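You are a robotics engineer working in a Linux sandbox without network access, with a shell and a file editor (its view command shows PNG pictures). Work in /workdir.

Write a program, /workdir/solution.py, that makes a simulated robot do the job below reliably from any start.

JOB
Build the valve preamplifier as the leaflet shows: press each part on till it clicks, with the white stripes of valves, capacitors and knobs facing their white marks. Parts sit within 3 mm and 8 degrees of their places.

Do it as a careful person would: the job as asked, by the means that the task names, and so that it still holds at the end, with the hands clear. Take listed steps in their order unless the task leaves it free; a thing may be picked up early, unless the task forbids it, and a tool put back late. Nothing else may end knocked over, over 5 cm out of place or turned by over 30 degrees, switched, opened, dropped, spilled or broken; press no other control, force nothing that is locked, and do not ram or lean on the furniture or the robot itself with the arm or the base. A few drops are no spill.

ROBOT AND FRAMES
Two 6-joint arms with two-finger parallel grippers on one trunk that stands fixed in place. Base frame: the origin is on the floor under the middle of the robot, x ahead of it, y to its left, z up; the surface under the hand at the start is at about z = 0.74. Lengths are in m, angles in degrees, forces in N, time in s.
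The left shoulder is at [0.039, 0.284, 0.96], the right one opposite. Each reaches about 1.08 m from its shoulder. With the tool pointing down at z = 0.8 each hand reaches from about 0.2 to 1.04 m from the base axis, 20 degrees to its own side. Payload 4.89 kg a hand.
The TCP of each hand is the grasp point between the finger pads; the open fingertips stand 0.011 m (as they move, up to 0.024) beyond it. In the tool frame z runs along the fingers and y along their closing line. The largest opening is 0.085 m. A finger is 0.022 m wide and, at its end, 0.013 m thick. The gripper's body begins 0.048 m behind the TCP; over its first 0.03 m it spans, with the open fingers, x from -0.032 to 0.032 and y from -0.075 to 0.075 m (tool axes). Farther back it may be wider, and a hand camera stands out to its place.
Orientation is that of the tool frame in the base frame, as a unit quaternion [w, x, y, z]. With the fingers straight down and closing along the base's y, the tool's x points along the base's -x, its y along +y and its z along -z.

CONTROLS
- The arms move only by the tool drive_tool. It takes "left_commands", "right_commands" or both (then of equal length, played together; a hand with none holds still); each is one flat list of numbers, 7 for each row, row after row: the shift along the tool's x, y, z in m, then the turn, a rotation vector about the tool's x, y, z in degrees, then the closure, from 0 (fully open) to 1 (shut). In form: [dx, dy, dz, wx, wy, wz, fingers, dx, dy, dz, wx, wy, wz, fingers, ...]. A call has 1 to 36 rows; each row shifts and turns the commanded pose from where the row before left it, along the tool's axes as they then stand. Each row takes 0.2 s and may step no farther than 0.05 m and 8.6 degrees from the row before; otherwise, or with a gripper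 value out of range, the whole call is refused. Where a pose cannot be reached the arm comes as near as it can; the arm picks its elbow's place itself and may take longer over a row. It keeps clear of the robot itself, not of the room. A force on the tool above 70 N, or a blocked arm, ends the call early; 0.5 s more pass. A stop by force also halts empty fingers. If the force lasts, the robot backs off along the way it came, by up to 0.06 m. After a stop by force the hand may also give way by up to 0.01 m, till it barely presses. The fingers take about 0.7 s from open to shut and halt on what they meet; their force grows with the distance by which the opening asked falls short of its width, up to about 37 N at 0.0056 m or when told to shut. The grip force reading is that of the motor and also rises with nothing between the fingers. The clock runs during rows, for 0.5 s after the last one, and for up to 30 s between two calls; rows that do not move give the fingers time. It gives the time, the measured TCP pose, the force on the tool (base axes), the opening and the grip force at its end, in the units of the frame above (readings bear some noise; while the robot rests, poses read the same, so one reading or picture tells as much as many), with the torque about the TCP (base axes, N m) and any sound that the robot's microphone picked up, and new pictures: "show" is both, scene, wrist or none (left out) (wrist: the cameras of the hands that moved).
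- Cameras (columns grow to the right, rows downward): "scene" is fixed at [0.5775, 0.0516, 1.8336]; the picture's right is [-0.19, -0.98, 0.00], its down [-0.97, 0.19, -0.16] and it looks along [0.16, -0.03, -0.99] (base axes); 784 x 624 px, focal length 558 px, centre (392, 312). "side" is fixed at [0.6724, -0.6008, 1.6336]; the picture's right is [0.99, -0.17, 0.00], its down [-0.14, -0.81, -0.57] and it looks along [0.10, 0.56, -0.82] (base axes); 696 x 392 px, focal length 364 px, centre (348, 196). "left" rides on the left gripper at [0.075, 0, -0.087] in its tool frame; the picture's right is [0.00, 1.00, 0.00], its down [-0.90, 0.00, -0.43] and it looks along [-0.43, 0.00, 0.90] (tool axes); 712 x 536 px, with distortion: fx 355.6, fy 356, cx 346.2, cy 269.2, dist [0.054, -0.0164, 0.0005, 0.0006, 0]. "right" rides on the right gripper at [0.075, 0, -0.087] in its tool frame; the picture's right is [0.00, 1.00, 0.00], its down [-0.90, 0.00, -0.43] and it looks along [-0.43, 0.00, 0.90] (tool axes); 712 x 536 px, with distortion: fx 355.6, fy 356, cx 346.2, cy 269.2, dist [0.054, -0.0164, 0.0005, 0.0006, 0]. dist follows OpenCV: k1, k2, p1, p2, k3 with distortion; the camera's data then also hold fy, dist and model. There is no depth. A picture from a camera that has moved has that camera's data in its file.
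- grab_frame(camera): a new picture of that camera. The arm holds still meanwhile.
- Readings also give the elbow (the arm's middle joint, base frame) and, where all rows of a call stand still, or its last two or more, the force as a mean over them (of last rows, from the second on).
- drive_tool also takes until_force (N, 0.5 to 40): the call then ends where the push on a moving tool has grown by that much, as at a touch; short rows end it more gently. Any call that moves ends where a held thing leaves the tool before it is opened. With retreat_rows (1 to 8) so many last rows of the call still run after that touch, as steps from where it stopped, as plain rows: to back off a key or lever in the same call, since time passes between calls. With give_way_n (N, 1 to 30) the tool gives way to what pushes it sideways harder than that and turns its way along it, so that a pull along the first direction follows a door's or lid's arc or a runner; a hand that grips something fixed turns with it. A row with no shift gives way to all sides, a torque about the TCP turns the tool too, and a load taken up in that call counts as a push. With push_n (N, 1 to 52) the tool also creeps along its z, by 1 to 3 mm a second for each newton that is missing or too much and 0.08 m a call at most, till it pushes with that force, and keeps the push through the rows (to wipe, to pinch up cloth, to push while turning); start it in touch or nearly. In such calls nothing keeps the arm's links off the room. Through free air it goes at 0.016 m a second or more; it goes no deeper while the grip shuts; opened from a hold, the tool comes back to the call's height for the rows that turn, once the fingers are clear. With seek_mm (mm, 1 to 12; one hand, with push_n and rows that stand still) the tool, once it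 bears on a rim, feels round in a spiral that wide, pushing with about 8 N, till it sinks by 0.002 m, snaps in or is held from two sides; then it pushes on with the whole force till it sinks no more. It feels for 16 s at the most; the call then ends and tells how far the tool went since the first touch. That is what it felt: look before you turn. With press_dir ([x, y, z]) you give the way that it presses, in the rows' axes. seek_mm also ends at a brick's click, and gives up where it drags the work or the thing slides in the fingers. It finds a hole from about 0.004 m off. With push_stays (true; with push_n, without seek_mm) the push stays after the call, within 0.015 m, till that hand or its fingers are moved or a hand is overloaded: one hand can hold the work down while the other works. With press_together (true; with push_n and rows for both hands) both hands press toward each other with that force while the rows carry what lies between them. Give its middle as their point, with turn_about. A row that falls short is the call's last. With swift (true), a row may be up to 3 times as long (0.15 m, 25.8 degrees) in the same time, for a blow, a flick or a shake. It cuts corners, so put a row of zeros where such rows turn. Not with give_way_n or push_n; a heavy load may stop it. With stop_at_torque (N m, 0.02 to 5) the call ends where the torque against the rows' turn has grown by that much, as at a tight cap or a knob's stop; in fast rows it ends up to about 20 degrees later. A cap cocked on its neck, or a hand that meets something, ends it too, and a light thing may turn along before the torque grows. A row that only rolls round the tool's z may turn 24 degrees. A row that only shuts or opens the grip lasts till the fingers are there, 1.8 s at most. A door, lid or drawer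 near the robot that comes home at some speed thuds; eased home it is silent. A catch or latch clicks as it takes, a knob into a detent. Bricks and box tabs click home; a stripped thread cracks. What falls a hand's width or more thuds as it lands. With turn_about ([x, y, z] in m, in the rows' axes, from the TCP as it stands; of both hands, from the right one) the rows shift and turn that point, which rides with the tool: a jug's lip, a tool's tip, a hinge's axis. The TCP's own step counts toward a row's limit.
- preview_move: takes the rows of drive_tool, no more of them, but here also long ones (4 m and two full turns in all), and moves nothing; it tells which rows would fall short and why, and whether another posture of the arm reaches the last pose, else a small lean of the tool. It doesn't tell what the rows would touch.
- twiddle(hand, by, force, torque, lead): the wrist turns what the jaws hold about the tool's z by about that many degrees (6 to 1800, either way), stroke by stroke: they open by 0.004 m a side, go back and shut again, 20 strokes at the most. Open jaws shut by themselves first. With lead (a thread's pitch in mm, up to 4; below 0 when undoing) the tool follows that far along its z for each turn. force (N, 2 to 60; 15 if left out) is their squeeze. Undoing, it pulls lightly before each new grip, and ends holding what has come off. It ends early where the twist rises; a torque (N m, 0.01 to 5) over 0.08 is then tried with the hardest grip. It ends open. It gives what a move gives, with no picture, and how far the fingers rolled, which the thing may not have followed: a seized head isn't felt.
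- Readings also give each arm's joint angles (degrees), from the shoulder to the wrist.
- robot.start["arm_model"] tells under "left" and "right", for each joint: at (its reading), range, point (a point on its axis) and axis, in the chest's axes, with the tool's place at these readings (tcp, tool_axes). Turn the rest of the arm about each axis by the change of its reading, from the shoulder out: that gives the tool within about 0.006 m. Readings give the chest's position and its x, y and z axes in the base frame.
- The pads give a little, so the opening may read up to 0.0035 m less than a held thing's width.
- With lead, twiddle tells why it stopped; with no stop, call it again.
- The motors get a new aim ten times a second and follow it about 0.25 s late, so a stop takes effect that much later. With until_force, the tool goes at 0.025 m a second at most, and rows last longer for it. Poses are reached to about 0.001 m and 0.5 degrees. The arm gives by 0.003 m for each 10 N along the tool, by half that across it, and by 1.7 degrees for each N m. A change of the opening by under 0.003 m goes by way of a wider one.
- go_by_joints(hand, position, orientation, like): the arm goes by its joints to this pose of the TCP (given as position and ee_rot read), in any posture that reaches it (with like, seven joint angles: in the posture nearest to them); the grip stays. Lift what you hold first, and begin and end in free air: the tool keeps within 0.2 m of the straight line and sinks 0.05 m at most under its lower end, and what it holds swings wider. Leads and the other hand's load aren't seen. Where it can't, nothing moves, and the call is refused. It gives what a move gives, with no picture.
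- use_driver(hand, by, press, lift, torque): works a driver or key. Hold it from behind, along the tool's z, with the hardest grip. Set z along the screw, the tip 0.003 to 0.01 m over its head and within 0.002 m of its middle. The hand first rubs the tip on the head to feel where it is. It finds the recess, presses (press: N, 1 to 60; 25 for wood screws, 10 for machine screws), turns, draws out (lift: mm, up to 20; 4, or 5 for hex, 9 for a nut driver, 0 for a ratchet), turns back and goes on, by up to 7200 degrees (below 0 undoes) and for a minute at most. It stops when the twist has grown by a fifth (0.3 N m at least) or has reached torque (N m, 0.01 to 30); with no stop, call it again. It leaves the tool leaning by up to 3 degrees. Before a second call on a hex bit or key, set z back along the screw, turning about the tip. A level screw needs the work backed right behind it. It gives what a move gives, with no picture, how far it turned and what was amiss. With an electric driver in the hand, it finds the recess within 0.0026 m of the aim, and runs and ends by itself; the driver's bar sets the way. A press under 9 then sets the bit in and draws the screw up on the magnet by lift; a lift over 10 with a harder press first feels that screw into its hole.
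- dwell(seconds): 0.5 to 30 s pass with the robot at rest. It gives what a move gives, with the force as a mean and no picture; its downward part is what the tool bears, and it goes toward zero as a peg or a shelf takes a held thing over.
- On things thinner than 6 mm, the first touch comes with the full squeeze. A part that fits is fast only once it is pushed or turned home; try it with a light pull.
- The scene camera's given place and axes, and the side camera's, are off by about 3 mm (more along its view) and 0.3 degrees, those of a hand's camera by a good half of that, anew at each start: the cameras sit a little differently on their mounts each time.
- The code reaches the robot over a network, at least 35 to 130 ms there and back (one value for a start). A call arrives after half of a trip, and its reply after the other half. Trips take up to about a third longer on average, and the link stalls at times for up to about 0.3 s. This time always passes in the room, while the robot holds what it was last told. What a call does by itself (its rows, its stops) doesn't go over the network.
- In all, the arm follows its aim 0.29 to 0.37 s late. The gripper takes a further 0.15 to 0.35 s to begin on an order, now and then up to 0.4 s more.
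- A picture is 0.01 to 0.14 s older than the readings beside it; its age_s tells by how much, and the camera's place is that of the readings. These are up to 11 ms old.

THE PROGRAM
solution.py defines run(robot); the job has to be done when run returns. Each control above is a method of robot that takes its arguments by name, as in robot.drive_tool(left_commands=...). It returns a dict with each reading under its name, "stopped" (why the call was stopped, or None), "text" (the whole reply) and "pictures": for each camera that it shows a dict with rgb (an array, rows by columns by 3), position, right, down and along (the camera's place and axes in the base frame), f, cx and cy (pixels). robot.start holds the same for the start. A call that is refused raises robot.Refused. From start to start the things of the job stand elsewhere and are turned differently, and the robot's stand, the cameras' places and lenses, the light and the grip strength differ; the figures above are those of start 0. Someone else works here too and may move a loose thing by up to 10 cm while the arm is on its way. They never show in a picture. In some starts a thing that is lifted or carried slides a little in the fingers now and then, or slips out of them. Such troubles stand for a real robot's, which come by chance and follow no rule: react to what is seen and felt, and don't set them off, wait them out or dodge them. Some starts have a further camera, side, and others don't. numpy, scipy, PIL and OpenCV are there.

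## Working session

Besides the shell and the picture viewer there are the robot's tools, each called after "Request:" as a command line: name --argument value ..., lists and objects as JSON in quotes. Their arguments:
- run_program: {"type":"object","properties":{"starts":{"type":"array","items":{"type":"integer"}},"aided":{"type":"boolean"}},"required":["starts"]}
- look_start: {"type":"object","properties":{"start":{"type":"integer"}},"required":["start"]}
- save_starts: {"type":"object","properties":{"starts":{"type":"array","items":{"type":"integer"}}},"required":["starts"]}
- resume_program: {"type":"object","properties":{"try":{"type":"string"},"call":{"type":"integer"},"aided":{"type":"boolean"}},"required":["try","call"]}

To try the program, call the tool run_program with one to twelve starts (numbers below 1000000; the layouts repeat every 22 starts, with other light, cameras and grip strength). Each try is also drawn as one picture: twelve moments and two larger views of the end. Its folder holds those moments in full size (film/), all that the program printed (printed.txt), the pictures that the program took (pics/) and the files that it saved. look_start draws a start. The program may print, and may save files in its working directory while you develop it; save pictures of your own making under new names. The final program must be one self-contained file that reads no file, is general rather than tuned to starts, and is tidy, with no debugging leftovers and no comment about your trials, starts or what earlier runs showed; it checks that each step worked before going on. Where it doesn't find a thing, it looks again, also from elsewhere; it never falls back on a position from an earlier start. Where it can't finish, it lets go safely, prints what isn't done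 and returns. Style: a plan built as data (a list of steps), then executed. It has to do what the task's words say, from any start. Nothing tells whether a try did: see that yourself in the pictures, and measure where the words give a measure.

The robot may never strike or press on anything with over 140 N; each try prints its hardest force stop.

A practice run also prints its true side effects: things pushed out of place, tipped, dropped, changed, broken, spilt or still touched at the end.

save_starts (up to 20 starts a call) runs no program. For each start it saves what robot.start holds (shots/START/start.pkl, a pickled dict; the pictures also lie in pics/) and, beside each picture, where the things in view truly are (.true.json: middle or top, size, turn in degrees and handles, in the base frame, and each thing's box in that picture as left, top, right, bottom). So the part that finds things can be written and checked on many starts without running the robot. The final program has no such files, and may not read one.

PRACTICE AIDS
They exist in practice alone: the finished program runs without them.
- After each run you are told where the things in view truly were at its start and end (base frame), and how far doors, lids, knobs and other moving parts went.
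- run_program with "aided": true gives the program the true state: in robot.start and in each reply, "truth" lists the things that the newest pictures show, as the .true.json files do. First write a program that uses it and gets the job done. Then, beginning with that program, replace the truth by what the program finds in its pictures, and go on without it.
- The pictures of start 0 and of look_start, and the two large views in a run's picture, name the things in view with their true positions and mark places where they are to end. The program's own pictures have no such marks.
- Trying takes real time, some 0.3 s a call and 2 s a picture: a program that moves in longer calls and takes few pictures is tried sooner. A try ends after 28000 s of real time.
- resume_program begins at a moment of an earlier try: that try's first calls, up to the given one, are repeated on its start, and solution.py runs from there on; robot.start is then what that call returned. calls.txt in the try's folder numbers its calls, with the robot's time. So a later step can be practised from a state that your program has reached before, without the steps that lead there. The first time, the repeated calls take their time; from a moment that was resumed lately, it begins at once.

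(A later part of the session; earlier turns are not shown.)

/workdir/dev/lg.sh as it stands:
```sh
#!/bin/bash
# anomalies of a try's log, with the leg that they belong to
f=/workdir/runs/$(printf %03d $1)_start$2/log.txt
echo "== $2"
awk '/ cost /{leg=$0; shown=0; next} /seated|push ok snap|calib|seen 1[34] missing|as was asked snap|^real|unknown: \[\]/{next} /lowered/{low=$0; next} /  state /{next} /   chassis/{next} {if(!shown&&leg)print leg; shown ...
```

Request:
run_program --starts '[144,145,146,147,148,149,150,151,152,153,139,138]' --aided true

```text
start 144: the program ran to its end; ended at 801 s after 324 calls; force stops 0; side effects: none; picture: runs/016_start144/film.png
truly, at the start (base frame, m): preamp chassis middle [0.798, -0.102, 0.774], turned -93.0 degrees; valve middle [0.993, -0.119, 0.78], turned -48.0 degrees; valve shield middle [0.883, -0.351, 0.774], turned -83.0 degrees; valve middle [0.63, -0.047, 0.78], turned -101.0 degrees; valve shield middle [0.648, -0.236, 0.774], turned -57.0 degrees; valve middle [0.961, -0.006, 0.78], turned -16.0 degrees; valve shield middle [0.912, -0.516, 0.774], turned -150.0 degrees; transformer middle [1.076, 0.158, 0.774], turned 147.0 degrees; transformer middle [0.752, 0.301, 0.774], turned -50.0 degrees; capacitor middle [0.671, 0.026, 0.754], turned -93.0 degrees; capacitor middle [0.775, 0.206, 0.771], turned -60.0 degrees; large knob middle [0.731, -0.319, 0.75], turned -23.0 degrees; small knob middle [0.642, -0.125, 0.75], turned 131.0 degrees; small knob middle [0.714, -0.459, 0.75], turned -103.0 degrees; large knob middle [0.979, -0.207, 0.75], turned -124.0 degrees; valve board middle [0.81, 0.17, 0.748], turned -90.0 degrees
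truly, at the end (base frame, m): preamp chassis middle [0.798, -0.102, 0.774], turned -93.0 degrees; valve middle [0.85, -0.105, 0.838], turned -92.0 degrees; valve shield middle [0.847, -0.163, 0.828], turned -40.0 degrees; valve middle [0.846, -0.163, 0.838], turned -93.0 degrees; valve shield middle [0.853, -0.047, 0.828], turned -75.0 degrees; valve middle [0.853, -0.047, 0.838], turned -93.0 degrees; valve shield middle [0.85, -0.105, 0.828], turned -93.0 degrees; transformer middle [0.856, 0.013, 0.832], turned 87.0 degrees; transformer middle [0.843, -0.223, 0.832], turned -93.0 degrees; capacitor middle [0.789, -0.19, 0.824], turned -93.0 degrees; capacitor middle [0.799, -0.014, 0.824], turned -93.0 degrees; large knob middle [0.748, 0.013, 0.807], turned -93.0 degrees; small knob middle [0.74, -0.139, 0.807], turned -93.0 degrees; small knob middle [0.744, -0.059, 0.807], turned -93.0 degrees; large knob middle [0.736, -0.211, 0.807], turned -94.0 degrees
The preamplifier is built.
real 971 in robot calls 704 pictures 65

start 145: the program ran to its end; ended at 893 s after 331 calls; force stops 0; side effects: none; picture: runs/016_start145/film.png
truly, at the start (base frame, m): preamp chassis middle [0.824, -0.096, 0.774], turned 180.0 degrees; valve middle [0.906, 0.25, 0.78], turned -106.0 degrees; valve shield middle [0.731, -0.36, 0.774], turned 84.0 degrees; valve middle [0.797, 0.224, 0.78], turned -117.0 degrees; valve shield middle [0.835, -0.315, 0.774], turned 8.0 degrees; valve middle [0.622, -0.033, 0.78], turned 154.0 degrees; valve shield middle [0.844, -0.496, 0.774], turned 48.0 degrees; transformer middle [0.855, 0.156, 0.779], turned -82.0 degrees; transformer middle [1.008, 0.155, 0.774], turned -96.0 degrees; capacitor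 middle [0.679, 0.254, 0.754], turned -89.0 degrees; capacitor middle [1.03, -0.018, 0.754], turned -170.0 degrees; large knob middle [0.965, -0.522, 0.75], turned 112.0 degrees; small knob middle [0.652, -0.281, 0.75], turned -2.0 degrees; small knob middle [0.741, -0.288, 0.75], turned 46.0 degrees; large knob middle [0.982, -0.392, 0.75], turned 16.0 degrees
truly, at the end (base frame, m): preamp chassis middle [0.823, -0.096, 0.774], turned 180.0 degrees; valve middle [0.765, -0.147, 0.838], turned 179.0 degrees; valve shield middle [0.765, -0.147, 0.828], turned 98.0 degrees; valve middle [0.88, -0.148, 0.838], turned 179.0 degrees; valve shield middle [0.881, -0.148, 0.828], turned 22.0 degrees; valve middle [0.823, -0.148, 0.838], turned -179.0 degrees; valve shield middle [0.823, -0.148, 0.828], turned 77.0 degrees; transformer middle [0.942, -0.148, 0.832], turned 0.0 degrees; transformer middle [0.705, -0.147, 0.832], turned 180.0 degrees; capacitor middle [0.912, -0.092, 0.824], turned 180.0 degrees; capacitor middle [0.736, -0.091, 0.823], turned 180.0 degrees; large knob middle [0.936, -0.04, 0.807], turned 179.0 degrees; small knob middle [0.784, -0.039, 0.807], turned 179.0 degrees; small knob middle [0.864, -0.04, 0.807], turned 180.0 degrees; large knob middle [0.712, -0.039, 0.807], turned 179.0 degrees
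The preamplifier is built.
real 1056 in robot calls 795 pictures 75

start 146: the program ran to its end; ended at 835 s after 332 calls; force stops 0; side effects: none; picture: runs/016_start146/film.png
truly, at the start (base frame, m): preamp chassis middle [0.793, 0.035, 0.774], turned -89.0 degrees; valve middle [0.644, 0.17, 0.78], turned 82.0 degrees; valve shield middle [1.088, -0.217, 0.774], turned 23.0 degrees; valve middle [0.696, 0.416, 0.78], turned 121.0 degrees; valve shield middle [0.868, -0.197, 0.774], turned -153.0 degrees; valve middle [0.634, 0.304, 0.78], turned 3.0 degrees; valve shield middle [0.701, -0.216, 0.774], turned -145.0 degrees; transformer middle [0.835, 0.404, 0.774], turned -168.0 degrees; transformer middle [0.946, 0.049, 0.774], turned -103.0 degrees; capacitor middle [0.635, 0.046, 0.754], turned -20.0 degrees; capacitor middle [0.939, 0.157, 0.754], turned 20.0 degrees; large knob middle [0.708, -0.312, 0.75], turned -52.0 degrees; small knob middle [0.665, -0.067, 0.75], turned -61.0 degrees; small knob middle [0.951, -0.122, 0.75], turned 131.0 degrees; large knob middle [0.98, -0.054, 0.75], turned -18.0 degrees; valve board middle [0.81, 0.27, 0.748], turned -90.0 degrees
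truly, at the end (base frame, m): preamp chassis middle [0.793, 0.035, 0.774], turned -89.0 degrees; valve middle [0.844, 0.094, 0.838], turned -90.0 degrees; valve shield middle [0.846, -0.022, 0.828], turned 68.0 degrees; valve middle [0.846, -0.022, 0.838], turned -90.0 degrees; valve shield middle [0.845, 0.036, 0.828], turned -92.0 degrees; valve middle [0.845, 0.036, 0.838], turned -90.0 degrees; valve shield middle [0.844, 0.094, 0.828], turned -174.0 degrees; transformer middle [0.843, 0.154, 0.832], turned 91.0 degrees; transformer middle [0.846, -0.082, 0.832], turned 91.0 degrees; capacitor middle [0.79, -0.053, 0.824], turned -89.0 degrees; capacitor middle [0.787, 0.123, 0.824], turned -89.0 degrees; large knob middle [0.735, 0.146, 0.807], turned -89.0 degrees; small knob middle [0.736, 0.074, 0.807], turned -90.0 degrees; small knob middle [0.737, -0.006, 0.807], turned -90.0 degrees; large knob middle [0.738, -0.078, 0.807], turned -89.0 degrees
The preamplifier is built.
real 1041 in robot calls 760 pictures 64

start 147: the program ran to its end; ended at 993 s after 390 calls; force stops 0; side effects: none; picture: runs/016_start147/film.png
truly, at the start (base frame, m): preamp chassis middle [0.8, 0.07, 0.774], turned -90.0 degrees; valve middle [0.674, 0.044, 0.78], turned 80.0 degrees; valve shield middle [0.666, -0.018, 0.774], turned 163.0 degrees; valve middle [0.653, 0.206, 0.78], turned -139.0 degrees; valve shield middle [0.937, -0.306, 0.774], turned -178.0 degrees; valve middle [0.937, 0.131, 0.78], turned 20.0 degrees; valve shield middle [0.963, 0.033, 0.774], turned 145.0 degrees; transformer middle [1.003, 0.187, 0.774], turned -102.0 degrees; transformer middle [0.918, 0.284, 0.779], turned -96.0 degrees; capacitor middle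 [0.923, 0.439, 0.754], turned -111.0 degrees; capacitor middle [0.732, 0.441, 0.754], turned 127.0 degrees; large knob middle [0.903, -0.153, 0.75], turned 90.0 degrees; small knob middle [0.835, -0.366, 0.75], turned 56.0 degrees; small knob middle [0.786, -0.194, 0.75], turned -103.0 degrees; large knob middle [0.716, -0.355, 0.75], turned 61.0 degrees; valve board middle [0.81, 0.32, 0.748], turned -90.0 degrees
truly, at the end (base frame, m): preamp chassis middle [0.8, 0.07, 0.774], turned -90.0 degrees; valve middle [0.852, 0.012, 0.838], turned -90.0 degrees; valve shield middle [0.852, 0.07, 0.828], turned 148.0 degrees; valve middle [0.851, 0.069, 0.838], turned -91.0 degrees; valve shield middle [0.852, 0.012, 0.828], turned -118.0 degrees; valve middle [0.852, 0.128, 0.838], turned -91.0 degrees; valve shield middle [0.852, 0.128, 0.828], turned 145.0 degrees; transformer middle [0.852, 0.188, 0.832], turned 90.0 degrees; transformer middle [0.852, -0.049, 0.832], turned 90.0 degrees; capacitor middle [0.796, -0.018, 0.824], turned -90.0 degrees; capacitor middle [0.796, 0.158, 0.824], turned -90.0 degrees; large knob middle [0.744, -0.042, 0.807], turned -91.0 degrees; small knob middle [0.744, 0.03, 0.807], turned -91.0 degrees; small knob middle [0.744, 0.11, 0.807], turned -90.0 degrees; large knob middle [0.744, 0.182, 0.807], turned -91.0 degrees
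The preamplifier is built.
real 1255 in robot calls 940 pictures 76

start 148: the program ran to its end; ended at 889 s after 342 calls; force stops 0; side effects: none; picture: runs/016_start148/film.png
truly, at the start (base frame, m): preamp chassis middle [0.838, -0.093, 0.774], turned -89.0 degrees; valve middle [0.754, 0.279, 0.78], turned 67.0 degrees; valve shield middle [0.769, -0.344, 0.774], turned -113.0 degrees; valve middle [0.664, -0.029, 0.78], turned -99.0 degrees; valve shield middle [0.814, -0.491, 0.774], turned -180.0 degrees; valve middle [0.684, -0.092, 0.78], turned 3.0 degrees; valve shield middle [0.922, -0.44, 0.774], turned 34.0 degrees; transformer middle [0.821, 0.336, 0.774], turned 51.0 degrees; transformer middle [0.997, 0.161, 0.774], turned -47.0 degrees; capacitor middle [0.67, 0.058, 0.754], turned 63.0 degrees; capacitor middle [0.97, -0.074, 0.754], turned 21.0 degrees; large knob middle [0.706, -0.414, 0.75], turned -68.0 degrees; small knob middle [0.979, -0.002, 0.75], turned -132.0 degrees; small knob middle [0.675, -0.305, 0.75], turned -73.0 degrees; large knob middle [0.697, -0.169, 0.75], turned 45.0 degrees; valve board middle [0.81, 0.17, 0.748], turned -90.0 degrees
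truly, at the end (base frame, m): preamp chassis middle [0.838, -0.093, 0.774], turned -89.0 degrees; valve middle [0.892, -0.149, 0.838], turned -88.0 degrees; valve shield middle [0.891, -0.15, 0.828], turned -49.0 degrees; valve middle [0.89, -0.091, 0.838], turned -89.0 degrees; valve shield middle [0.89, -0.092, 0.828], turned -100.0 degrees; valve middle [0.889, -0.033, 0.838], turned -88.0 degrees; valve shield middle [0.889, -0.034, 0.828], turned 112.0 degrees; transformer middle [0.888, 0.026, 0.832], turned 91.0 degrees; transformer middle [0.892, -0.21, 0.832], turned 91.0 degrees; capacitor middle [0.833, -0.005, 0.824], turned -89.0 degrees; capacitor middle [0.836, -0.181, 0.824], turned -89.0 degrees; large knob middle [0.78, 0.018, 0.807], turned -89.0 degrees; small knob middle [0.783, -0.134, 0.807], turned -88.0 degrees; small knob middle [0.782, -0.054, 0.807], turned -88.0 degrees; large knob middle [0.784, -0.206, 0.807], turned -89.0 degrees
The preamplifier is built.
real 1138 in robot calls 808 pictures 67

start 149: the program ran to its end; ended at 961 s after 381 calls; force stops 0; side effects: none; picture: runs/016_start149/film.png
truly, at the start (base frame, m): preamp chassis middle [0.864, -0.037, 0.774], turned 176.0 degrees; valve middle [0.769, 0.1, 0.78], turned 179.0 degrees; valve shield middle [0.934, -0.244, 0.774], turned -62.0 degrees; valve middle [0.961, 0.109, 0.78], turned -125.0 degrees; valve shield middle [1.11, -0.318, 0.774], turned -33.0 degrees; valve middle [1.04, 0.299, 0.78], turned 26.0 degrees; valve shield middle [0.919, -0.373, 0.774], turned 135.0 degrees; transformer middle [0.823, 0.381, 0.774], turned 158.0 degrees; transformer middle [0.844, 0.107, 0.774], turned -77.0 degrees; capacitor middle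 [0.734, 0.385, 0.754], turned -122.0 degrees; capacitor middle [0.962, 0.315, 0.758], turned 40.0 degrees; large knob middle [0.773, -0.367, 0.75], turned -49.0 degrees; small knob middle [0.854, -0.244, 0.75], turned -48.0 degrees; small knob middle [0.863, -0.192, 0.75], turned -19.0 degrees; large knob middle [0.74, -0.192, 0.75], turned 156.0 degrees; valve board middle [0.86, 0.22, 0.748], turned -90.0 degrees
truly, at the end (base frame, m): preamp chassis middle [0.864, -0.037, 0.774], turned 176.0 degrees; valve middle [0.86, -0.089, 0.838], turned 174.0 degrees; valve shield middle [0.86, -0.089, 0.828], turned -52.0 degrees; valve middle [0.918, -0.093, 0.838], turned 174.0 degrees; valve shield middle [0.802, -0.084, 0.828], turned -23.0 degrees; valve middle [0.802, -0.084, 0.838], turned 175.0 degrees; valve shield middle [0.918, -0.093, 0.828], turned 145.0 degrees; transformer middle [0.977, -0.098, 0.832], turned -4.0 degrees; transformer middle [0.742, -0.079, 0.832], turned -4.0 degrees; capacitor middle [0.952, -0.039, 0.824], turned 176.0 degrees; capacitor middle [0.776, -0.026, 0.824], turned 176.0 degrees; large knob middle [0.757, 0.028, 0.807], turned 175.0 degrees; small knob middle [0.908, 0.016, 0.807], turned 176.0 degrees; small knob middle [0.828, 0.022, 0.807], turned 176.0 degrees; large knob middle [0.98, 0.011, 0.807], turned 175.0 degrees
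The preamplifier is built.
real 1202 in robot calls 877 pictures 84

start 150: the program ran to its end; ended at 962 s after 364 calls; force stops 0; side effects: none; picture: runs/016_start150/film.png
truly, at the start (base frame, m): preamp chassis middle [0.866, -0.148, 0.774], turned -94.0 degrees; valve middle [0.675, -0.104, 0.78], turned 160.0 degrees; valve shield middle [0.728, -0.355, 0.774], turned -29.0 degrees; valve middle [0.692, 0.019, 0.78], turned 62.0 degrees; valve shield middle [0.94, -0.412, 0.774], turned 1.0 degrees; valve middle [1.04, -0.077, 0.78], turned 104.0 degrees; valve shield middle [0.825, -0.435, 0.774], turned -66.0 degrees; transformer middle [0.929, 0.146, 0.779], turned -90.0 degrees; transformer middle [1.019, -0.159, 0.774], turned 99.0 degrees; capacitor middle [0.964, 0.318, 0.754], turned 131.0 degrees; capacitor middle [0.786, 0.289, 0.754], turned 101.0 degrees; large knob middle [0.719, -0.268, 0.75], turned -151.0 degrees; small knob middle [0.828, -0.522, 0.75], turned -55.0 degrees; small knob middle [1.01, -0.251, 0.75], turned 86.0 degrees; large knob middle [0.702, -0.188, 0.75], turned -14.0 degrees; valve board middle [0.879, 0.117, 0.748], turned -98.0 degrees
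truly, at the end (base frame, m): preamp chassis middle [0.866, -0.148, 0.774], turned -94.0 degrees; valve middle [0.918, -0.152, 0.838], turned -94.0 degrees; valve shield middle [0.922, -0.094, 0.828], turned 27.0 degrees; valve middle [0.922, -0.094, 0.838], turned -96.0 degrees; valve shield middle [0.913, -0.21, 0.828], turned 72.0 degrees; valve middle [0.913, -0.209, 0.838], turned -95.0 degrees; valve shield middle [0.917, -0.152, 0.828], turned 5.0 degrees; transformer middle [0.926, -0.035, 0.832], turned -94.0 degrees; transformer middle [0.908, -0.27, 0.832], turned -94.0 degrees; capacitor middle [0.855, -0.236, 0.824], turned -94.0 degrees; capacitor middle [0.869, -0.06, 0.824], turned -94.0 degrees; large knob middle [0.801, -0.256, 0.807], turned -95.0 degrees; small knob middle [0.807, -0.184, 0.807], turned -95.0 degrees; small knob middle [0.813, -0.104, 0.807], turned -94.0 degrees; large knob middle [0.818, -0.032, 0.807], turned -94.0 degrees
The preamplifier is built.
real 1180 in robot calls 867 pictures 83

start 151: the program ran to its end; ended at 924 s after 339 calls; force stops 0; side effects: none; picture: runs/016_start151/film.png
truly, at the start (base frame, m): preamp chassis middle [0.8, -0.13, 0.774], turned -90.0 degrees; valve middle [0.919, 0.278, 0.78], turned 109.0 degrees; valve shield middle [0.729, -0.378, 0.774], turned 175.0 degrees; valve middle [0.652, 0.152, 0.78], turned -169.0 degrees; valve shield middle [0.896, -0.453, 0.774], turned -131.0 degrees; valve middle [0.677, 0.28, 0.78], turned 129.0 degrees; valve shield middle [0.777, -0.493, 0.774], turned -106.0 degrees; transformer middle [0.872, 0.172, 0.779], turned -79.0 degrees; transformer middle [0.942, -0.238, 0.774], turned 148.0 degrees; capacitor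 middle [0.92, -0.006, 0.753], turned 160.0 degrees; capacitor middle [0.759, 0.247, 0.754], turned -83.0 degrees; large knob middle [0.655, -0.171, 0.75], turned 78.0 degrees; small knob middle [0.988, -0.338, 0.75], turned -95.0 degrees; small knob middle [0.685, -0.46, 0.75], turned -44.0 degrees; large knob middle [0.811, -0.379, 0.75], turned 62.0 degrees; valve board middle [0.829, 0.133, 0.748], turned -87.0 degrees
truly, at the end (base frame, m): preamp chassis middle [0.8, -0.13, 0.774], turned -90.0 degrees; valve middle [0.852, -0.072, 0.838], turned -90.0 degrees; valve shield middle [0.852, -0.188, 0.828], turned -125.0 degrees; valve middle [0.852, -0.13, 0.838], turned -89.0 degrees; valve shield middle [0.852, -0.072, 0.828], turned -71.0 degrees; valve middle [0.852, -0.188, 0.838], turned -90.0 degrees; valve shield middle [0.852, -0.13, 0.828], turned -46.0 degrees; transformer middle [0.852, -0.012, 0.832], turned -90.0 degrees; transformer middle [0.852, -0.248, 0.832], turned 90.0 degrees; capacitor middle [0.796, -0.042, 0.824], turned -90.0 degrees; capacitor middle [0.796, -0.218, 0.824], turned -90.0 degrees; large knob middle [0.744, -0.018, 0.807], turned -90.0 degrees; small knob middle [0.744, -0.17, 0.807], turned -90.0 degrees; small knob middle [0.744, -0.09, 0.807], turned -90.0 degrees; large knob middle [0.744, -0.242, 0.807], turned -92.0 degrees
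The preamplifier is built.
real 1170 in robot calls 817 pictures 76

start 152: the program ran to its end; ended at 1058 s after 392 calls; force stops 0; side effects: none; picture: runs/016_start152/film.png
truly, at the start (base frame, m): preamp chassis middle [0.843, 0.062, 0.774], turned -90.0 degrees; valve middle [0.63, 0.249, 0.78], turned -160.0 degrees; valve shield middle [0.8, -0.188, 0.774], turned 101.0 degrees; valve middle [0.893, 0.473, 0.78], turned -24.0 degrees; valve shield middle [1.005, -0.28, 0.774], turned -25.0 degrees; valve middle [0.718, 0.485, 0.78], turned 49.0 degrees; valve shield middle [0.721, -0.149, 0.774], turned -28.0 degrees; transformer middle [0.887, 0.355, 0.779], turned -84.0 degrees; transformer middle [0.997, 0.044, 0.774], turned 53.0 degrees; capacitor middle [0.679, 0.416, 0.754], turned 104.0 degrees; capacitor middle [0.967, 0.17, 0.754], turned -169.0 degrees; large knob middle [1.026, -0.172, 0.75], turned -117.0 degrees; small knob middle [0.672, 0.047, 0.75], turned 27.0 degrees; small knob middle [0.757, -0.256, 0.75], turned 179.0 degrees; large knob middle [0.651, -0.127, 0.75], turned -172.0 degrees; valve board middle [0.841, 0.32, 0.748], turned -92.0 degrees
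truly, at the end (base frame, m): preamp chassis middle [0.842, 0.062, 0.774], turned -90.0 degrees; valve middle [0.894, 0.004, 0.838], turned -90.0 degrees; valve shield middle [0.895, 0.12, 0.828], turned 70.0 degrees; valve middle [0.894, 0.062, 0.839], turned -91.0 degrees; valve shield middle [0.894, 0.004, 0.828], turned 35.0 degrees; valve middle [0.895, 0.12, 0.838], turned -90.0 degrees; valve shield middle [0.894, 0.062, 0.828], turned -57.0 degrees; transformer middle [0.895, 0.181, 0.832], turned 90.0 degrees; transformer middle [0.894, -0.056, 0.833], turned 90.0 degrees; capacitor middle [0.838, -0.026, 0.824], turned -90.0 degrees; capacitor middle [0.839, 0.15, 0.824], turned -90.0 degrees; large knob middle [0.786, -0.05, 0.807], turned -91.0 degrees; small knob middle [0.787, 0.102, 0.807], turned -89.0 degrees; small knob middle [0.786, 0.022, 0.807], turned -90.0 degrees; large knob middle [0.787, 0.174, 0.807], turned -90.0 degrees
The preamplifier is built.
real 1311 in robot calls 939 pictures 95

start 153: the program ran to its end; ended at 1224 s after 421 calls; force stops 0; side effects: none; picture: runs/016_start153/film.png
truly, at the start (base frame, m): preamp chassis middle [0.835, -0.039, 0.774], turned 34.0 degrees; valve middle [0.634, 0.267, 0.78], turned 111.0 degrees; valve shield middle [0.917, -0.265, 0.774], turned -78.0 degrees; valve middle [0.914, 0.338, 0.78], turned 20.0 degrees; valve shield middle [0.721, -0.257, 0.774], turned -154.0 degrees; valve middle [0.631, 0.203, 0.78], turned 110.0 degrees; valve shield middle [0.861, -0.406, 0.774], turned 14.0 degrees; transformer middle [0.987, 0.184, 0.774], turned -83.0 degrees; transformer middle [0.918, 0.184, 0.779], turned -96.0 degrees; capacitor middle [0.644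, 0.374, 0.754], turned -101.0 degrees; capacitor middle [0.714, 0.344, 0.754], turned 77.0 degrees; large knob middle [0.648, -0.243, 0.75], turned 12.0 degrees; small knob middle [0.822, -0.232, 0.75], turned 153.0 degrees; small knob middle [0.628, -0.131, 0.75], turned 109.0 degrees; large knob middle [0.747, -0.365, 0.75], turned -145.0 degrees; valve board middle [0.81, 0.22, 0.748], turned -90.0 degrees
truly, at the end (base frame, m): preamp chassis middle [0.835, -0.039, 0.774], turned 34.0 degrees; valve middle [0.854, 0.036, 0.838], turned 35.0 degrees; valve shield middle [0.806, 0.004, 0.828], turned -59.0 degrees; valve middle [0.807, 0.004, 0.838], turned 34.0 degrees; valve shield middle [0.758, -0.029, 0.828], turned -136.0 degrees; valve middle [0.758, -0.029, 0.838], turned 35.0 degrees; valve shield middle [0.854, 0.036, 0.828], turned 48.0 degrees; transformer middle [0.708, -0.062, 0.832], turned 34.0 degrees; transformer middle [0.769, 0.492, 0.759], turned -174.0 degrees; capacitor middle [0.91, 0.006, 0.824], turned 34.0 degrees; capacitor middle [0.764, -0.092, 0.824], turned 34.0 degrees; large knob middle [0.773, -0.148, 0.807], turned 34.0 degrees; small knob middle [0.899, -0.064, 0.807], turned 31.0 degrees; small knob middle [0.833, -0.108, 0.807], turned 34.0 degrees; large knob middle [0.959, -0.023, 0.807], turned 34.0 degrees
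Not done: transformer OUTPUT
real 1512 in robot calls 1016 pictures 117

start 139: the program ran to its end; ended at 752 s after 302 calls; force stops 0; side effects: none; picture: runs/016_start139/film.png
truly, at the start (base frame, m): preamp chassis middle [0.803, -0.02, 0.774], turned -86.0 degrees; valve middle [1.0, 0.087, 0.78], turned -6.0 degrees; valve shield middle [0.734, -0.441, 0.774], turned -158.0 degrees; valve middle [0.654, 0.019, 0.78], turned -39.0 degrees; valve shield middle [0.905, -0.32, 0.774], turned 66.0 degrees; valve middle [1.001, 0.032, 0.78], turned 156.0 degrees; valve shield middle [0.928, -0.237, 0.774], turned 104.0 degrees; transformer middle [0.98, -0.058, 0.774], turned -65.0 degrees; transformer middle [0.669, 0.341, 0.774], turned 52.0 degrees; capacitor middle [0.642, 0.289, 0.754], turned 10.0 degrees; capacitor middle [0.841, 0.35, 0.754], turned -56.0 degrees; large knob middle [0.861, -0.238, 0.75], turned -58.0 degrees; small knob middle [0.667, -0.247, 0.75], turned -148.0 degrees; small knob middle [0.741, -0.235, 0.75], turned -14.0 degrees; large knob middle [0.662, -0.085, 0.75], turned -16.0 degrees; valve board middle [0.81, 0.22, 0.748], turned -90.0 degrees
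truly, at the end (base frame, m): preamp chassis middle [0.802, -0.02, 0.774], turned -86.0 degrees; valve middle [0.854, -0.016, 0.838], turned -87.0 degrees; valve shield middle [0.854, -0.017, 0.828], turned -80.0 degrees; valve middle [0.851, 0.041, 0.838], turned -86.0 degrees; valve shield middle [0.851, 0.041, 0.828], turned 130.0 degrees; valve middle [0.858, -0.075, 0.838], turned -85.0 degrees; valve shield middle [0.858, -0.075, 0.828], turned 167.0 degrees; transformer middle [0.847, 0.101, 0.832], turned -86.0 degrees; transformer middle [0.862, -0.135, 0.832], turned 94.0 degrees; capacitor middle [0.793, 0.068, 0.824], turned -86.0 degrees; capacitor middle [0.804, -0.108, 0.824], turned -86.0 degrees; large knob middle [0.74, 0.088, 0.807], turned -87.0 degrees; small knob middle [0.744, 0.016, 0.807], turned -87.0 degrees; small knob middle [0.749, -0.063, 0.807], turned -86.0 degrees; large knob middle [0.754, -0.135, 0.807], turned -86.0 degrees
The preamplifier is built.
real 923 in robot calls 659 pictures 66

start 138: the program ran to its end; ended at 984 s after 401 calls; force stops 0; side effects: none; picture: runs/016_start138/film.png
truly, at the start (base frame, m): preamp chassis middle [0.85, -0.03, 0.774], turned -90.0 degrees; valve middle [0.997, 0.002, 0.78], turned -126.0 degrees; valve shield middle [0.714, -0.107, 0.774], turned 90.0 degrees; valve middle [0.769, 0.342, 0.78], turned -111.0 degrees; valve shield middle [0.769, -0.241, 0.774], turned -18.0 degrees; valve middle [0.841, 0.351, 0.78], turned -6.0 degrees; valve shield middle [0.873, -0.401, 0.774], turned -107.0 degrees; transformer middle [0.939, 0.379, 0.774], turned -100.0 degrees; transformer middle [1.0, -0.133, 0.774], turned 171.0 degrees; capacitor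 middle [0.677, 0.107, 0.753], turned 83.0 degrees; capacitor middle [0.715, 0.029, 0.753], turned -99.0 degrees; large knob middle [0.681, -0.346, 0.75], turned 172.0 degrees; small knob middle [0.728, -0.006, 0.75], turned -169.0 degrees; small knob middle [0.694, -0.204, 0.75], turned 160.0 degrees; large knob middle [1.066, -0.277, 0.75], turned 117.0 degrees; valve board middle [0.86, 0.22, 0.748], turned -90.0 degrees
truly, at the end (base frame, m): preamp chassis middle [0.85, -0.03, 0.774], turned -90.0 degrees; valve middle [0.902, -0.031, 0.838], turned -90.0 degrees; valve shield middle [0.902, -0.03, 0.828], turned 136.0 degrees; valve middle [0.902, -0.089, 0.838], turned -89.0 degrees; valve shield middle [0.902, 0.028, 0.828], turned -48.0 degrees; valve middle [0.902, 0.028, 0.838], turned -89.0 degrees; valve shield middle [0.902, -0.088, 0.828], turned -32.0 degrees; transformer middle [0.902, 0.087, 0.832], turned 90.0 degrees; transformer middle [0.902, -0.148, 0.832], turned -90.0 degrees; capacitor middle [0.846, 0.058, 0.824], turned -90.0 degrees; capacitor middle [0.846, -0.118, 0.824], turned -90.0 degrees; large knob middle [0.794, 0.082, 0.807], turned -90.0 degrees; small knob middle [0.794, 0.01, 0.807], turned -91.0 degrees; small knob middle [0.794, -0.07, 0.807], turned -91.0 degrees; large knob middle [0.794, -0.142, 0.807], turned -92.0 degrees
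The preamplifier is built.
real 1177 in robot calls 916 pictures 74
```

```bash
cd /workdir; for s in 144 145 146 147 148 149 150 151 152 139 138; do W=140 dev/lg.sh 16 $s 16; done
```

```text
== 144
 41 115 prepared; unknown: [('valve[0.629, -0.046, 0.786]', True, False)]
278 705 knob GAIN: black knob[0.731, -0.318, 0.75] right tilt 0 h 32 w 34 seat cost 0.5
274 699 lowered 10.6 err[0.0, -0.0, -0.0] yaw0 tilt0/0
Setback: did not close on the black knob
288 724 seen -black knob[0.731, -0.318, 0.75] +black knob[0.687, -0.381, 0.75]
308 767 knob LEVEL: black knob[0.979, -0.206, 0.75] right tilt 15 h 31 w 34 seat cost 0.8
The preamplifier is built.
== 145
 47 122 prepared; unknown: [('capacitor[1.029, -0.023, 0.753]L', True, False)]
 47 122 valve V2: capacitor[1.029, -0.023, 0.753]L right NUDGE lean 38 axis -80 way [-8.0, 44.3, 0.0] cost 0
 54 146 nudged, expect capacitor[1.021, 0.022, 0.753]L truth [([1.036, 0.006, 0.753], -173.0, 90)]
 61 168 valve V2: capacitor[1.036, 0.002, 0.753]L right NUDGE lean 38 axis -82 way [-4.2, 29.7, 0.0] cost 0
 69 195 nudged, expect capacitor[1.032, 0.031, 0.753]L truth [([1.043, 0.025, 0.753], 179.0, 90)]
257 687 right capacitor: capacitor[0.688, 0.425, 0.753]L left tilt 60 h 33 w 26 seat cost 5.4
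266 710 lowered 9.0 err[1.0, -0.0, 0.0] yaw-4 tilt0/0
267 726 l push ok F [0.4, -0.2, 0.7] w 0.0266 [-0.0019, 0.0049, -0.0088]
268 743 l push F [0.0, 0.9, 7.5] w 0.0266 [0.002, -0.0011, -0.0038]
316 858 knob LEVEL: black knob[0.982, -0.392, 0.75] right tilt 15 h 31 w 34 seat cost 0.8
The preamplifier is built.
== 146
 55 163 prepared; unknown: [('capacitor[0.632, 0.041, 0.753]L', True, False)]
315 797 knob LEVEL: black knob[0.98, -0.054, 0.75] right tilt 30 h 30 w 34 seat cost 1.6
The preamplifier is built.
== 147
 59 170 valve V2: valve[0.653, 0.207, 0.786] left tilt 15 h 50 w 30 seat cost 0.5
 75 217 lowered 9.8 err[1.0, 1.0, 0.0] yaw-1 tilt0/0
 76 234 l push F [2.6, 11.6, 7.3] w 0.0283 [0.0008, -0.0043, -0.006]
 78 237 draw out 0.0113 True [ 4.5 7.7 -10.7]
189 484 transformer INPUT: green transformer[0.758, 0.555, 0.78] left tilt 0 h 45 w 37 seat cost 0.3
196 501 l the held thing left the tool thud F [0.2, 0.4, 0.4] w 0.0
Setback: the left arm was stopped on its way
199 506 seen +green transformer[0.762, 0.546, 0.78]
216 562 transformer OUTPUT: yellow transformer[0.919, 0.285, 0.785] left tilt 30 h 44 w 37 seat cost 0.8
223 580 l the held thing left the tool F [-0.4, -0.8, -0.4] w 0.0
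Setback: the yellow transformer has left the fingers
226 585 seen +yellow transformer[0.908, 0.314, 0.796]
326 840 knob TREBLE: red knob[0.835, -0.366, 0.75] right tilt 0 h 32 w 26 seat cost 0.7
332 854 r the held thing left the tool F [-0.1, -0.2, -0.1] w 0.0
Setback: the red knob has left the fingers
335 860 seen +red knob[0.837, -0.358, 0.75]
== 148
 84 250 valve V1: valve[0.685, -0.092, 0.786] right tilt 15 h 50 w 30 seat cost 0.7
 93 273 lowered 13.7 err[-0.0, -1.0, 5.0] yaw-4 tilt0/0
 94 286 r push ok F [-0.7, -0.7, 0.3] w 0.0277 [0.001, 0.0028, -0.0074]
149 424 transformer INPUT: green transformer[0.822, 0.338, 0.78] left tilt 30 h 44 w 37 seat cost 0.5
146 418 lowered 37.6 err[-0.0, 1.0, 25.0] yaw-159 tilt0/1
Setback: the green transformer has left the fingers
158 446 l the held thing left the tool F [0.2, -0.4, 0.5] w 0.0002
160 450 seen +green transformer[0.78, 0.282, 0.78]
194 532 transformer OUTPUT: yellow transformer[0.763, 0.325, 0.78] right tilt 45 h 42 w 37 seat cost 0.7
202 554 r the held thing left the tool F [-0.2, 0.2, 0.0] w 0.0
Setback: the yellow transformer has left the fingers
205 562 seen +yellow transformer[0.769, 0.327, 0.78]
209 574 transformer OUTPUT: yellow transformer[0.769, 0.326, 0.78] right tilt 45 h 42 w 37 seat cost 0.7
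225 614 lowered 9.6 err[0.0, 0.0, 1.0] yaw-180 tilt0/3
226 622 r push ok F [-2.5, 0.5, 0.3] w 0.038 [-0.0021, -0.0001, -0.0029]
325 852 knob LEVEL: black knob[0.698, -0.168, 0.75] right tilt 0 h 32 w 34 seat cost 0.6
== 149
 53 150 prepared; unknown: [('capacitor[0.729, 0.389, 0.753]L', True, False), ('capacitor[0.961, 0.32, 0.753]L', True, False)]
267 678 right capacitor: capacitor[0.963, 0.312, 0.753]L left tilt 75 h 27 w 26 to [0.754, 0.256, 0.756] cost 7.9
280 706 lowered 6.1 err[-2.0, -5.0, -2.0] yaw-53 tilt0/24
281 723 l push F [-2.9, -1.6, 7.9] w 0.0268 [0.0029, 0.0061, -0.0033]
364 919 knob LEVEL: black knob[0.773, -0.367, 0.75] right tilt 0 h 32 w 34 seat cost 0.6
The preamplifier is built.
== 150
 55 152 prepared; unknown: [('capacitor[0.792, 0.289, 0.753]L', True, False), ('valve[1.04, -0.076, 0.786]', True, False)]
349 931 knob LEVEL: black knob[0.719, -0.268, 0.75] right tilt 0 h 32 w 34 seat cost 0.4
The preamplifier is built.
== 151
 52 146 prepared; unknown: [('valve[0.677, 0.281, 0.786]', True, False)]
192 555 left capacitor: capacitor[0.753, 0.246, 0.753]L left tilt 60 h 34 w 26 to [0.721, 0.166, 0.756] cost 6.0
195 564 seen -capacitor[0.753, 0.246, 0.753]L
195 564 left capacitor: capacitor[0.706, -0.559, 0.753]L right tilt 45 h 38 w 26 to [0.72, 0.165, 0.756] cost 6.1
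204 590 seen +capacitor[0.678, 0.238, 0.753]L
300 816 knob LEVEL: black knob[0.811, -0.379, 0.75] right tilt 0 h 32 w 34 seat cost 0.6
305 831 r thud F [1.1, -0.4, -1.4] w 0.0327
306 832 r the held thing left the tool F [0.0, -1.0, 0.2] w 0.0
Setback: the right arm was stopped on its way
309 839 seen +black knob[0.919, -0.473, 0.75]
325 890 knob LEVEL: black knob[0.853, -0.563, 0.757]L right tilt 60 h 24 w 34 seat cost 3.3
The preamplifier is built.
== 152
 45 126 prepared; unknown: [('capacitor[0.686, 0.416, 0.753]L', True, False), ('capacitor[0.967, 0.175, 0.753]L', True, False)]
177 493 transformer OUTPUT: yellow transformer[0.758, -0.355, 0.78] right tilt 30 h 44 w 37 seat cost 0.6
189 522 lowered 5.1 err[1.0, 0.0, -0.0] yaw180 tilt0/0
190 540 r push F [-1.5, 1.5, 5.1] w 0.0385 [-0.0013, -0.0003, -0.0042]
192 542 draw out 0.0139 False [-1. 0. -4.1]
224 616 right capacitor: capacitor[0.686, 0.417, 0.753]L left tilt 45 h 38 w 26 to [0.738, 0.358, 0.756] cost 7.8
221 608 lowered 10.6 err[-1.0, 0.0, 0.0] yaw1 tilt0/0
Setback: did not get down to the capacitor
237 646 right capacitor: capacitor[0.686, 0.416, 0.753]L left tilt 45 h 38 w 26 to [0.738, 0.358, 0.756] cost 10.8
Setback: did not get down to the capacitor
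250 691 right capacitor: capacitor[0.686, 0.416, 0.753]L left tilt 45 h 38 w 26 to [0.738, 0.358, 0.756] cost 13.8
Setback: did not get down to the capacitor
263 730 right capacitor: capacitor[0.686, 0.417, 0.753]L left tilt 45 h 38 w 26 to [0.736, 0.286, 0.756] cost 16.8
Setback: did not get down to the capacitor
320 885 knob BASS: red knob[0.673, 0.046, 0.75] left tilt 0 h 32 w 26 seat cost 0.5
317 879 lowered 8.8 err[-0.0, -0.0, 0.0] yaw0 tilt0/0
== 139
 59 170 prepared; unknown: [('capacitor[0.835, 0.346, 0.753]L', True, False), ('valve[0.653, 0.018, 0.786]', True, False), ('valve[1.0, 0.03
288 721 knob LEVEL: black knob[0.662, -0.085, 0.75] right tilt 0 h 32 w 34 seat cost 0.7
The preamplifier is built.
== 138
 60 164 valve V2: valve[0.803, 0.446, 0.786] left tilt 30 h 49 w 30 seat cost 0.6
 73 191 lowered 10.5 err[-0.0, 0.0, 1.0] yaw6 tilt0/0
 74 204 l push ok F [-0.5, -0.3, 0.8] w 0.0282 [-0.0037, -0.004, -0.0054]
 75 222 l push F [-2.8, -13.3, 6.0] w 0.0282 [0.0022, 0.0018, -0.0023]
160 429 transformer INPUT: green transformer[0.939, 0.38, 0.78] left tilt 30 h 44 w 37 seat cost 0.6
170 463 lowered 10.5 err[-0.0, -1.0, -0.0] yaw0 tilt0/1
Setback: no grip brings a yellow transformer to its seat
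264 686 right capacitor: capacitor[0.804, -0.495, 0.753]L right tilt 60 h 34 w 26 seat cost 2.9
260 681 lowered -0.0 err[-0.0, -0.0, 0.0] yaw-89 tilt90/90
Setback: the capacitor has left the fingers
272 702 r the held thing left the tool F [-0.3, -0.1, -2.2] w 0.0
274 706 seen +capacitor[0.805, -0.449, 0.753]L
384 943 knob LEVEL: black knob[0.803, -0.264, 0.75] right tilt 0 h 32 w 34 seat cost 0.6
The preamplifier is built.
```

```bash
cd /workdir; grep -v "seated\|snap\|chassis \[" runs/016_start153/log.txt | cut -c1-190 | head -70
```

```text
  3     6   seen 14 missing []
  9    26 calib right [-1.0, 0.8, -1.3, -1.7, -2.2, -3.9] [0.8345, -0.0395] 34.31
 16    48 calib left [0.9, 0.4, -3.8, -0.8, 0.7, 2.1] [0.834, -0.0402] 33.71
 44   119 prepared; unknown: [('capacitor[0.637, 0.374, 0.753]L', True, False)]
 44   119 valve V2: valve[0.913, 0.338, 0.786] left tilt 0 h 50 w 30 seat cost 0.4
 55   157    lowered 4.3 err[-0.0, -0.0, 0.0] yaw1 tilt0/0
 58   168 valve V1: valve[0.63, 0.202, 0.786] right tilt 0 h 50 w 30 seat cost 0.4
 70   202    lowered 8.0 err[0.0, -0.0, -0.0] yaw-2 tilt0/0
 73   208 valve V3: valve[0.633, 0.267, 0.786] right tilt 15 h 50 w 30 seat cost 0.5
 84   235    lowered 4.1 err[-0.0, 0.0, 0.0] yaw-1 tilt0/0
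 87   248 shield V2: shield[0.916, -0.266, 0.774] right tilt 0 h 62 w 44 seat cost 0.0
 98   274    lowered -1.3 err[-0.0, -1.0, -1.0] yaw169 tilt0/0
100   278 shield V1: shield[0.721, -0.258, 0.774] right tilt 0 h 62 w 44 seat cost 0.0
107   294     r   the held thing left the tool  F [-1.1, -1.2, 0.4] w 0.0001
Setback: the shield has left the fingers
107   294    state [('r', [0.72, -0.257, 0.901], [2.0, 31.0, 86.0, 117.0, 90.0, 2.0], 0.0001)]
110   299   seen +shield[0.721, -0.256, 0.774]
112   306 shield V1: shield[0.721, -0.255, 0.774] right tilt 0 h 62 w 44 seat cost 0.0
121   332    lowered -1.0 err[-0.0, -0.0, -0.0] yaw-116 tilt0/0
123   335 shield V3: shield[0.861, -0.408, 0.774] right tilt 15 h 62 w 44 seat cost 0.1
134   360    lowered -1.1 err[-0.0, -0.0, -0.0] yaw76 tilt0/1
136   363 transformer INPUT: green transformer[0.985, 0.183, 0.78] left tilt 45 h 57 w 37 seat cost 1.8
147   396    lowered 10.6 err[1.0, 1.0, -0.0] yaw-180 tilt0/1
150   405 transformer OUTPUT: yellow transformer[0.917, 0.183, 0.785] left tilt 15 h 44 w 37 seat cost 0.6
156   422     l   the held thing left the tool  F [-0.3, 0.2, -0.3] w 0.0
Setback: the yellow transformer has left the fingers
156   422    state [('l', [0.918, 0.186, 0.901], [2.0, 63.0, 29.0, 91.0, 75.0, -94.0], 0.0)]
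159   428   seen +yellow transformer[0.961, 0.165, 0.78]
163   445 transformer OUTPUT: yellow transformer[0.965, 0.162, 0.759]L left tilt 63 h 39 w 45 to [0.753, 0.46, 0.759]L cost 17.5
Setback: the fingers did not get down to the yellow transformer
167   466    state [('l', [0.963, 0.173, 0.796], [-0.0, 71.0, 34.0, 111.0, 60.0, 102.0], 0.0684)]
177   502 transformer OUTPUT: yellow transformer[0.965, 0.163, 0.759]L left tilt 117 h 19 w 45 to [0.753, 0.46, 0.759]L cost 17.8
Setback: the fingers did not get down to the yellow transformer
181   523    state [('l', [0.96, 0.154, 0.796], [15.0, 76.0, 26.0, 114.0, 118.0, -115.0], 0.0682)]
190   546 transformer OUTPUT: yellow transformer[0.97, 0.16, 0.759]L left tilt 50 h 19 w 45 to [0.753, 0.46, 0.759]L cost 16.8
198   575 transformer OUTPUT: yellow transformer[0.97, 0.163, 0.759]L left tilt 63 h 39 w 45 to [0.753, 0.46, 0.759]L cost 17.5
Setback: the fingers did not get down to the yellow transformer
202   592    state [('l', [0.967, 0.174, 0.794], [-0.0, 72.0, 33.0, 111.0, 60.0, 102.0], 0.0683)]
219   642 transformer OUTPUT: yellow transformer[0.967, 0.162, 0.759]L left tilt 72 h 36 w 45 to [0.753, 0.47, 0.759]L cost 18.3
Setback: the fingers did not get down to the yellow transformer
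223   665    state [('l', [0.965, 0.169, 0.794], [2.0, 74.0, 26.0, 105.0, 70.0, 105.0], 0.0685)]
233   700 transformer OUTPUT: yellow transformer[0.966, 0.163, 0.759]L left tilt 106 h 23 w 45 to [0.868, 0.346, 0.759]L cost 19.4
Setback: the fingers did not get down to the yellow transformer
237   720    state [('l', [0.962, 0.159, 0.786], [12.0, 74.0, 30.0, 115.0, 106.0, 53.0], 0.0819)]
254   767 transformer OUTPUT: yellow transformer[0.969, 0.162, 0.759]L left NUDGE lean 18 axis 79 way [-5.8, -29.4, 0.0] cost 0
259   790    nudged, expect yellow transformer[0.969, 0.162, 0.759]L truth [([0.968, 0.157, 0.768], -11.0, 90)]
261   795 transformer OUTPUT: yellow transformer[0.967, 0.155, 0.759]L left tilt 40 h 22 w 45 to [0.753, 0.46, 0.759]L cost 16.1
Setback: the fingers did not get down to the yellow transformer
266   818    state [('l', [0.968, 0.153, 0.79], [-3.0, 78.0, 26.0, 103.0, 40.0, 88.0], 0.0556)]
277   849 transformer OUTPUT: yellow transformer[0.97, 0.158, 0.759]L left tilt 114 h 20 w 45 to [0.753, 0.46, 0.759]L cost 18.8
Setback: the fingers did not close on the yellow transformer
285   878    state [('l', [0.96, 0.149, 0.8], [15.0, 72.0, 35.0, 125.0, 116.0, -125.0], 0.0811)]
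290   891 left capacitor: capacitor[0.707, 0.345, 0.753]L left tilt 60 h 34 w 26 to [0.703, 0.257, 0.756] cost 6.1
300   921    lowered 1.1 err[-0.0, 0.0, 1.0] yaw22 tilt0/0
302   924 left capacitor: yellow transformer[0.986, 0.179, 0.759]L left tilt 119 h 18 w 45 to [0.753, 0.52, 0.759]L cost 16.5
304   936 left capacitor: yellow transformer[0.987, 0.18, 0.759]L left tilt 117 h 19 w 45 to [0.753, 0.52, 0.759]L cost 16.6
314   974    lowered 2.8 err[-3.0, 7.0, 2.0] yaw135 tilt90/91
318   980 left capacitor: capacitor[0.703, 0.257, 0.777] left tilt 0 h 35 w 26 seat cost 0.1
320   987 left capacitor: capacitor[0.702, 0.256, 0.777] left tilt 0 h 35 w 26 seat cost 0.1
330  1010    lowered 17.2 err[-1.0, -0.0, 7.0] yaw-3 tilt0/0
333  1019 right capacitor: capacitor[0.638, 0.374, 0.753]L left tilt 45 h 38 w 26 to [0.703, 0.255, 0.756] cost 6.2
345  1046    lowered 0.8 err[-0.0, 0.0, 0.0] yaw-92 tilt0/1
347  1049 right capacitor: capacitor[0.703, 0.255, 0.777] left tilt 15 h 34 w 26 seat cost 0.3
349  1054 right capacitor: capacitor[0.702, 0.255, 0.777] left tilt 15 h 34 w 26 seat cost 0.4
360  1081    lowered 10.7 err[0.0, 0.0, 0.0] yaw2 tilt0/1
363  1088 knob BASS: red knob[0.627, -0.132, 0.75] right tilt 0 h 32 w 26 seat cost 0.4
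375  1118    lowered 10.7 err[-0.0, 1.0, -1.0] yaw1 tilt0/0
379  1126 knob TREBLE: red knob[0.823, -0.232, 0.75] right tilt 15 h 32 w 26 seat cost 0.8
389  1150    lowered 10.3 err[-0.0, -1.0, -0.0] yaw3 tilt0/0
393  1156 knob GAIN: black knob[0.648, -0.243, 0.75] right tilt 0 h 32 w 34 seat cost 0.5
```

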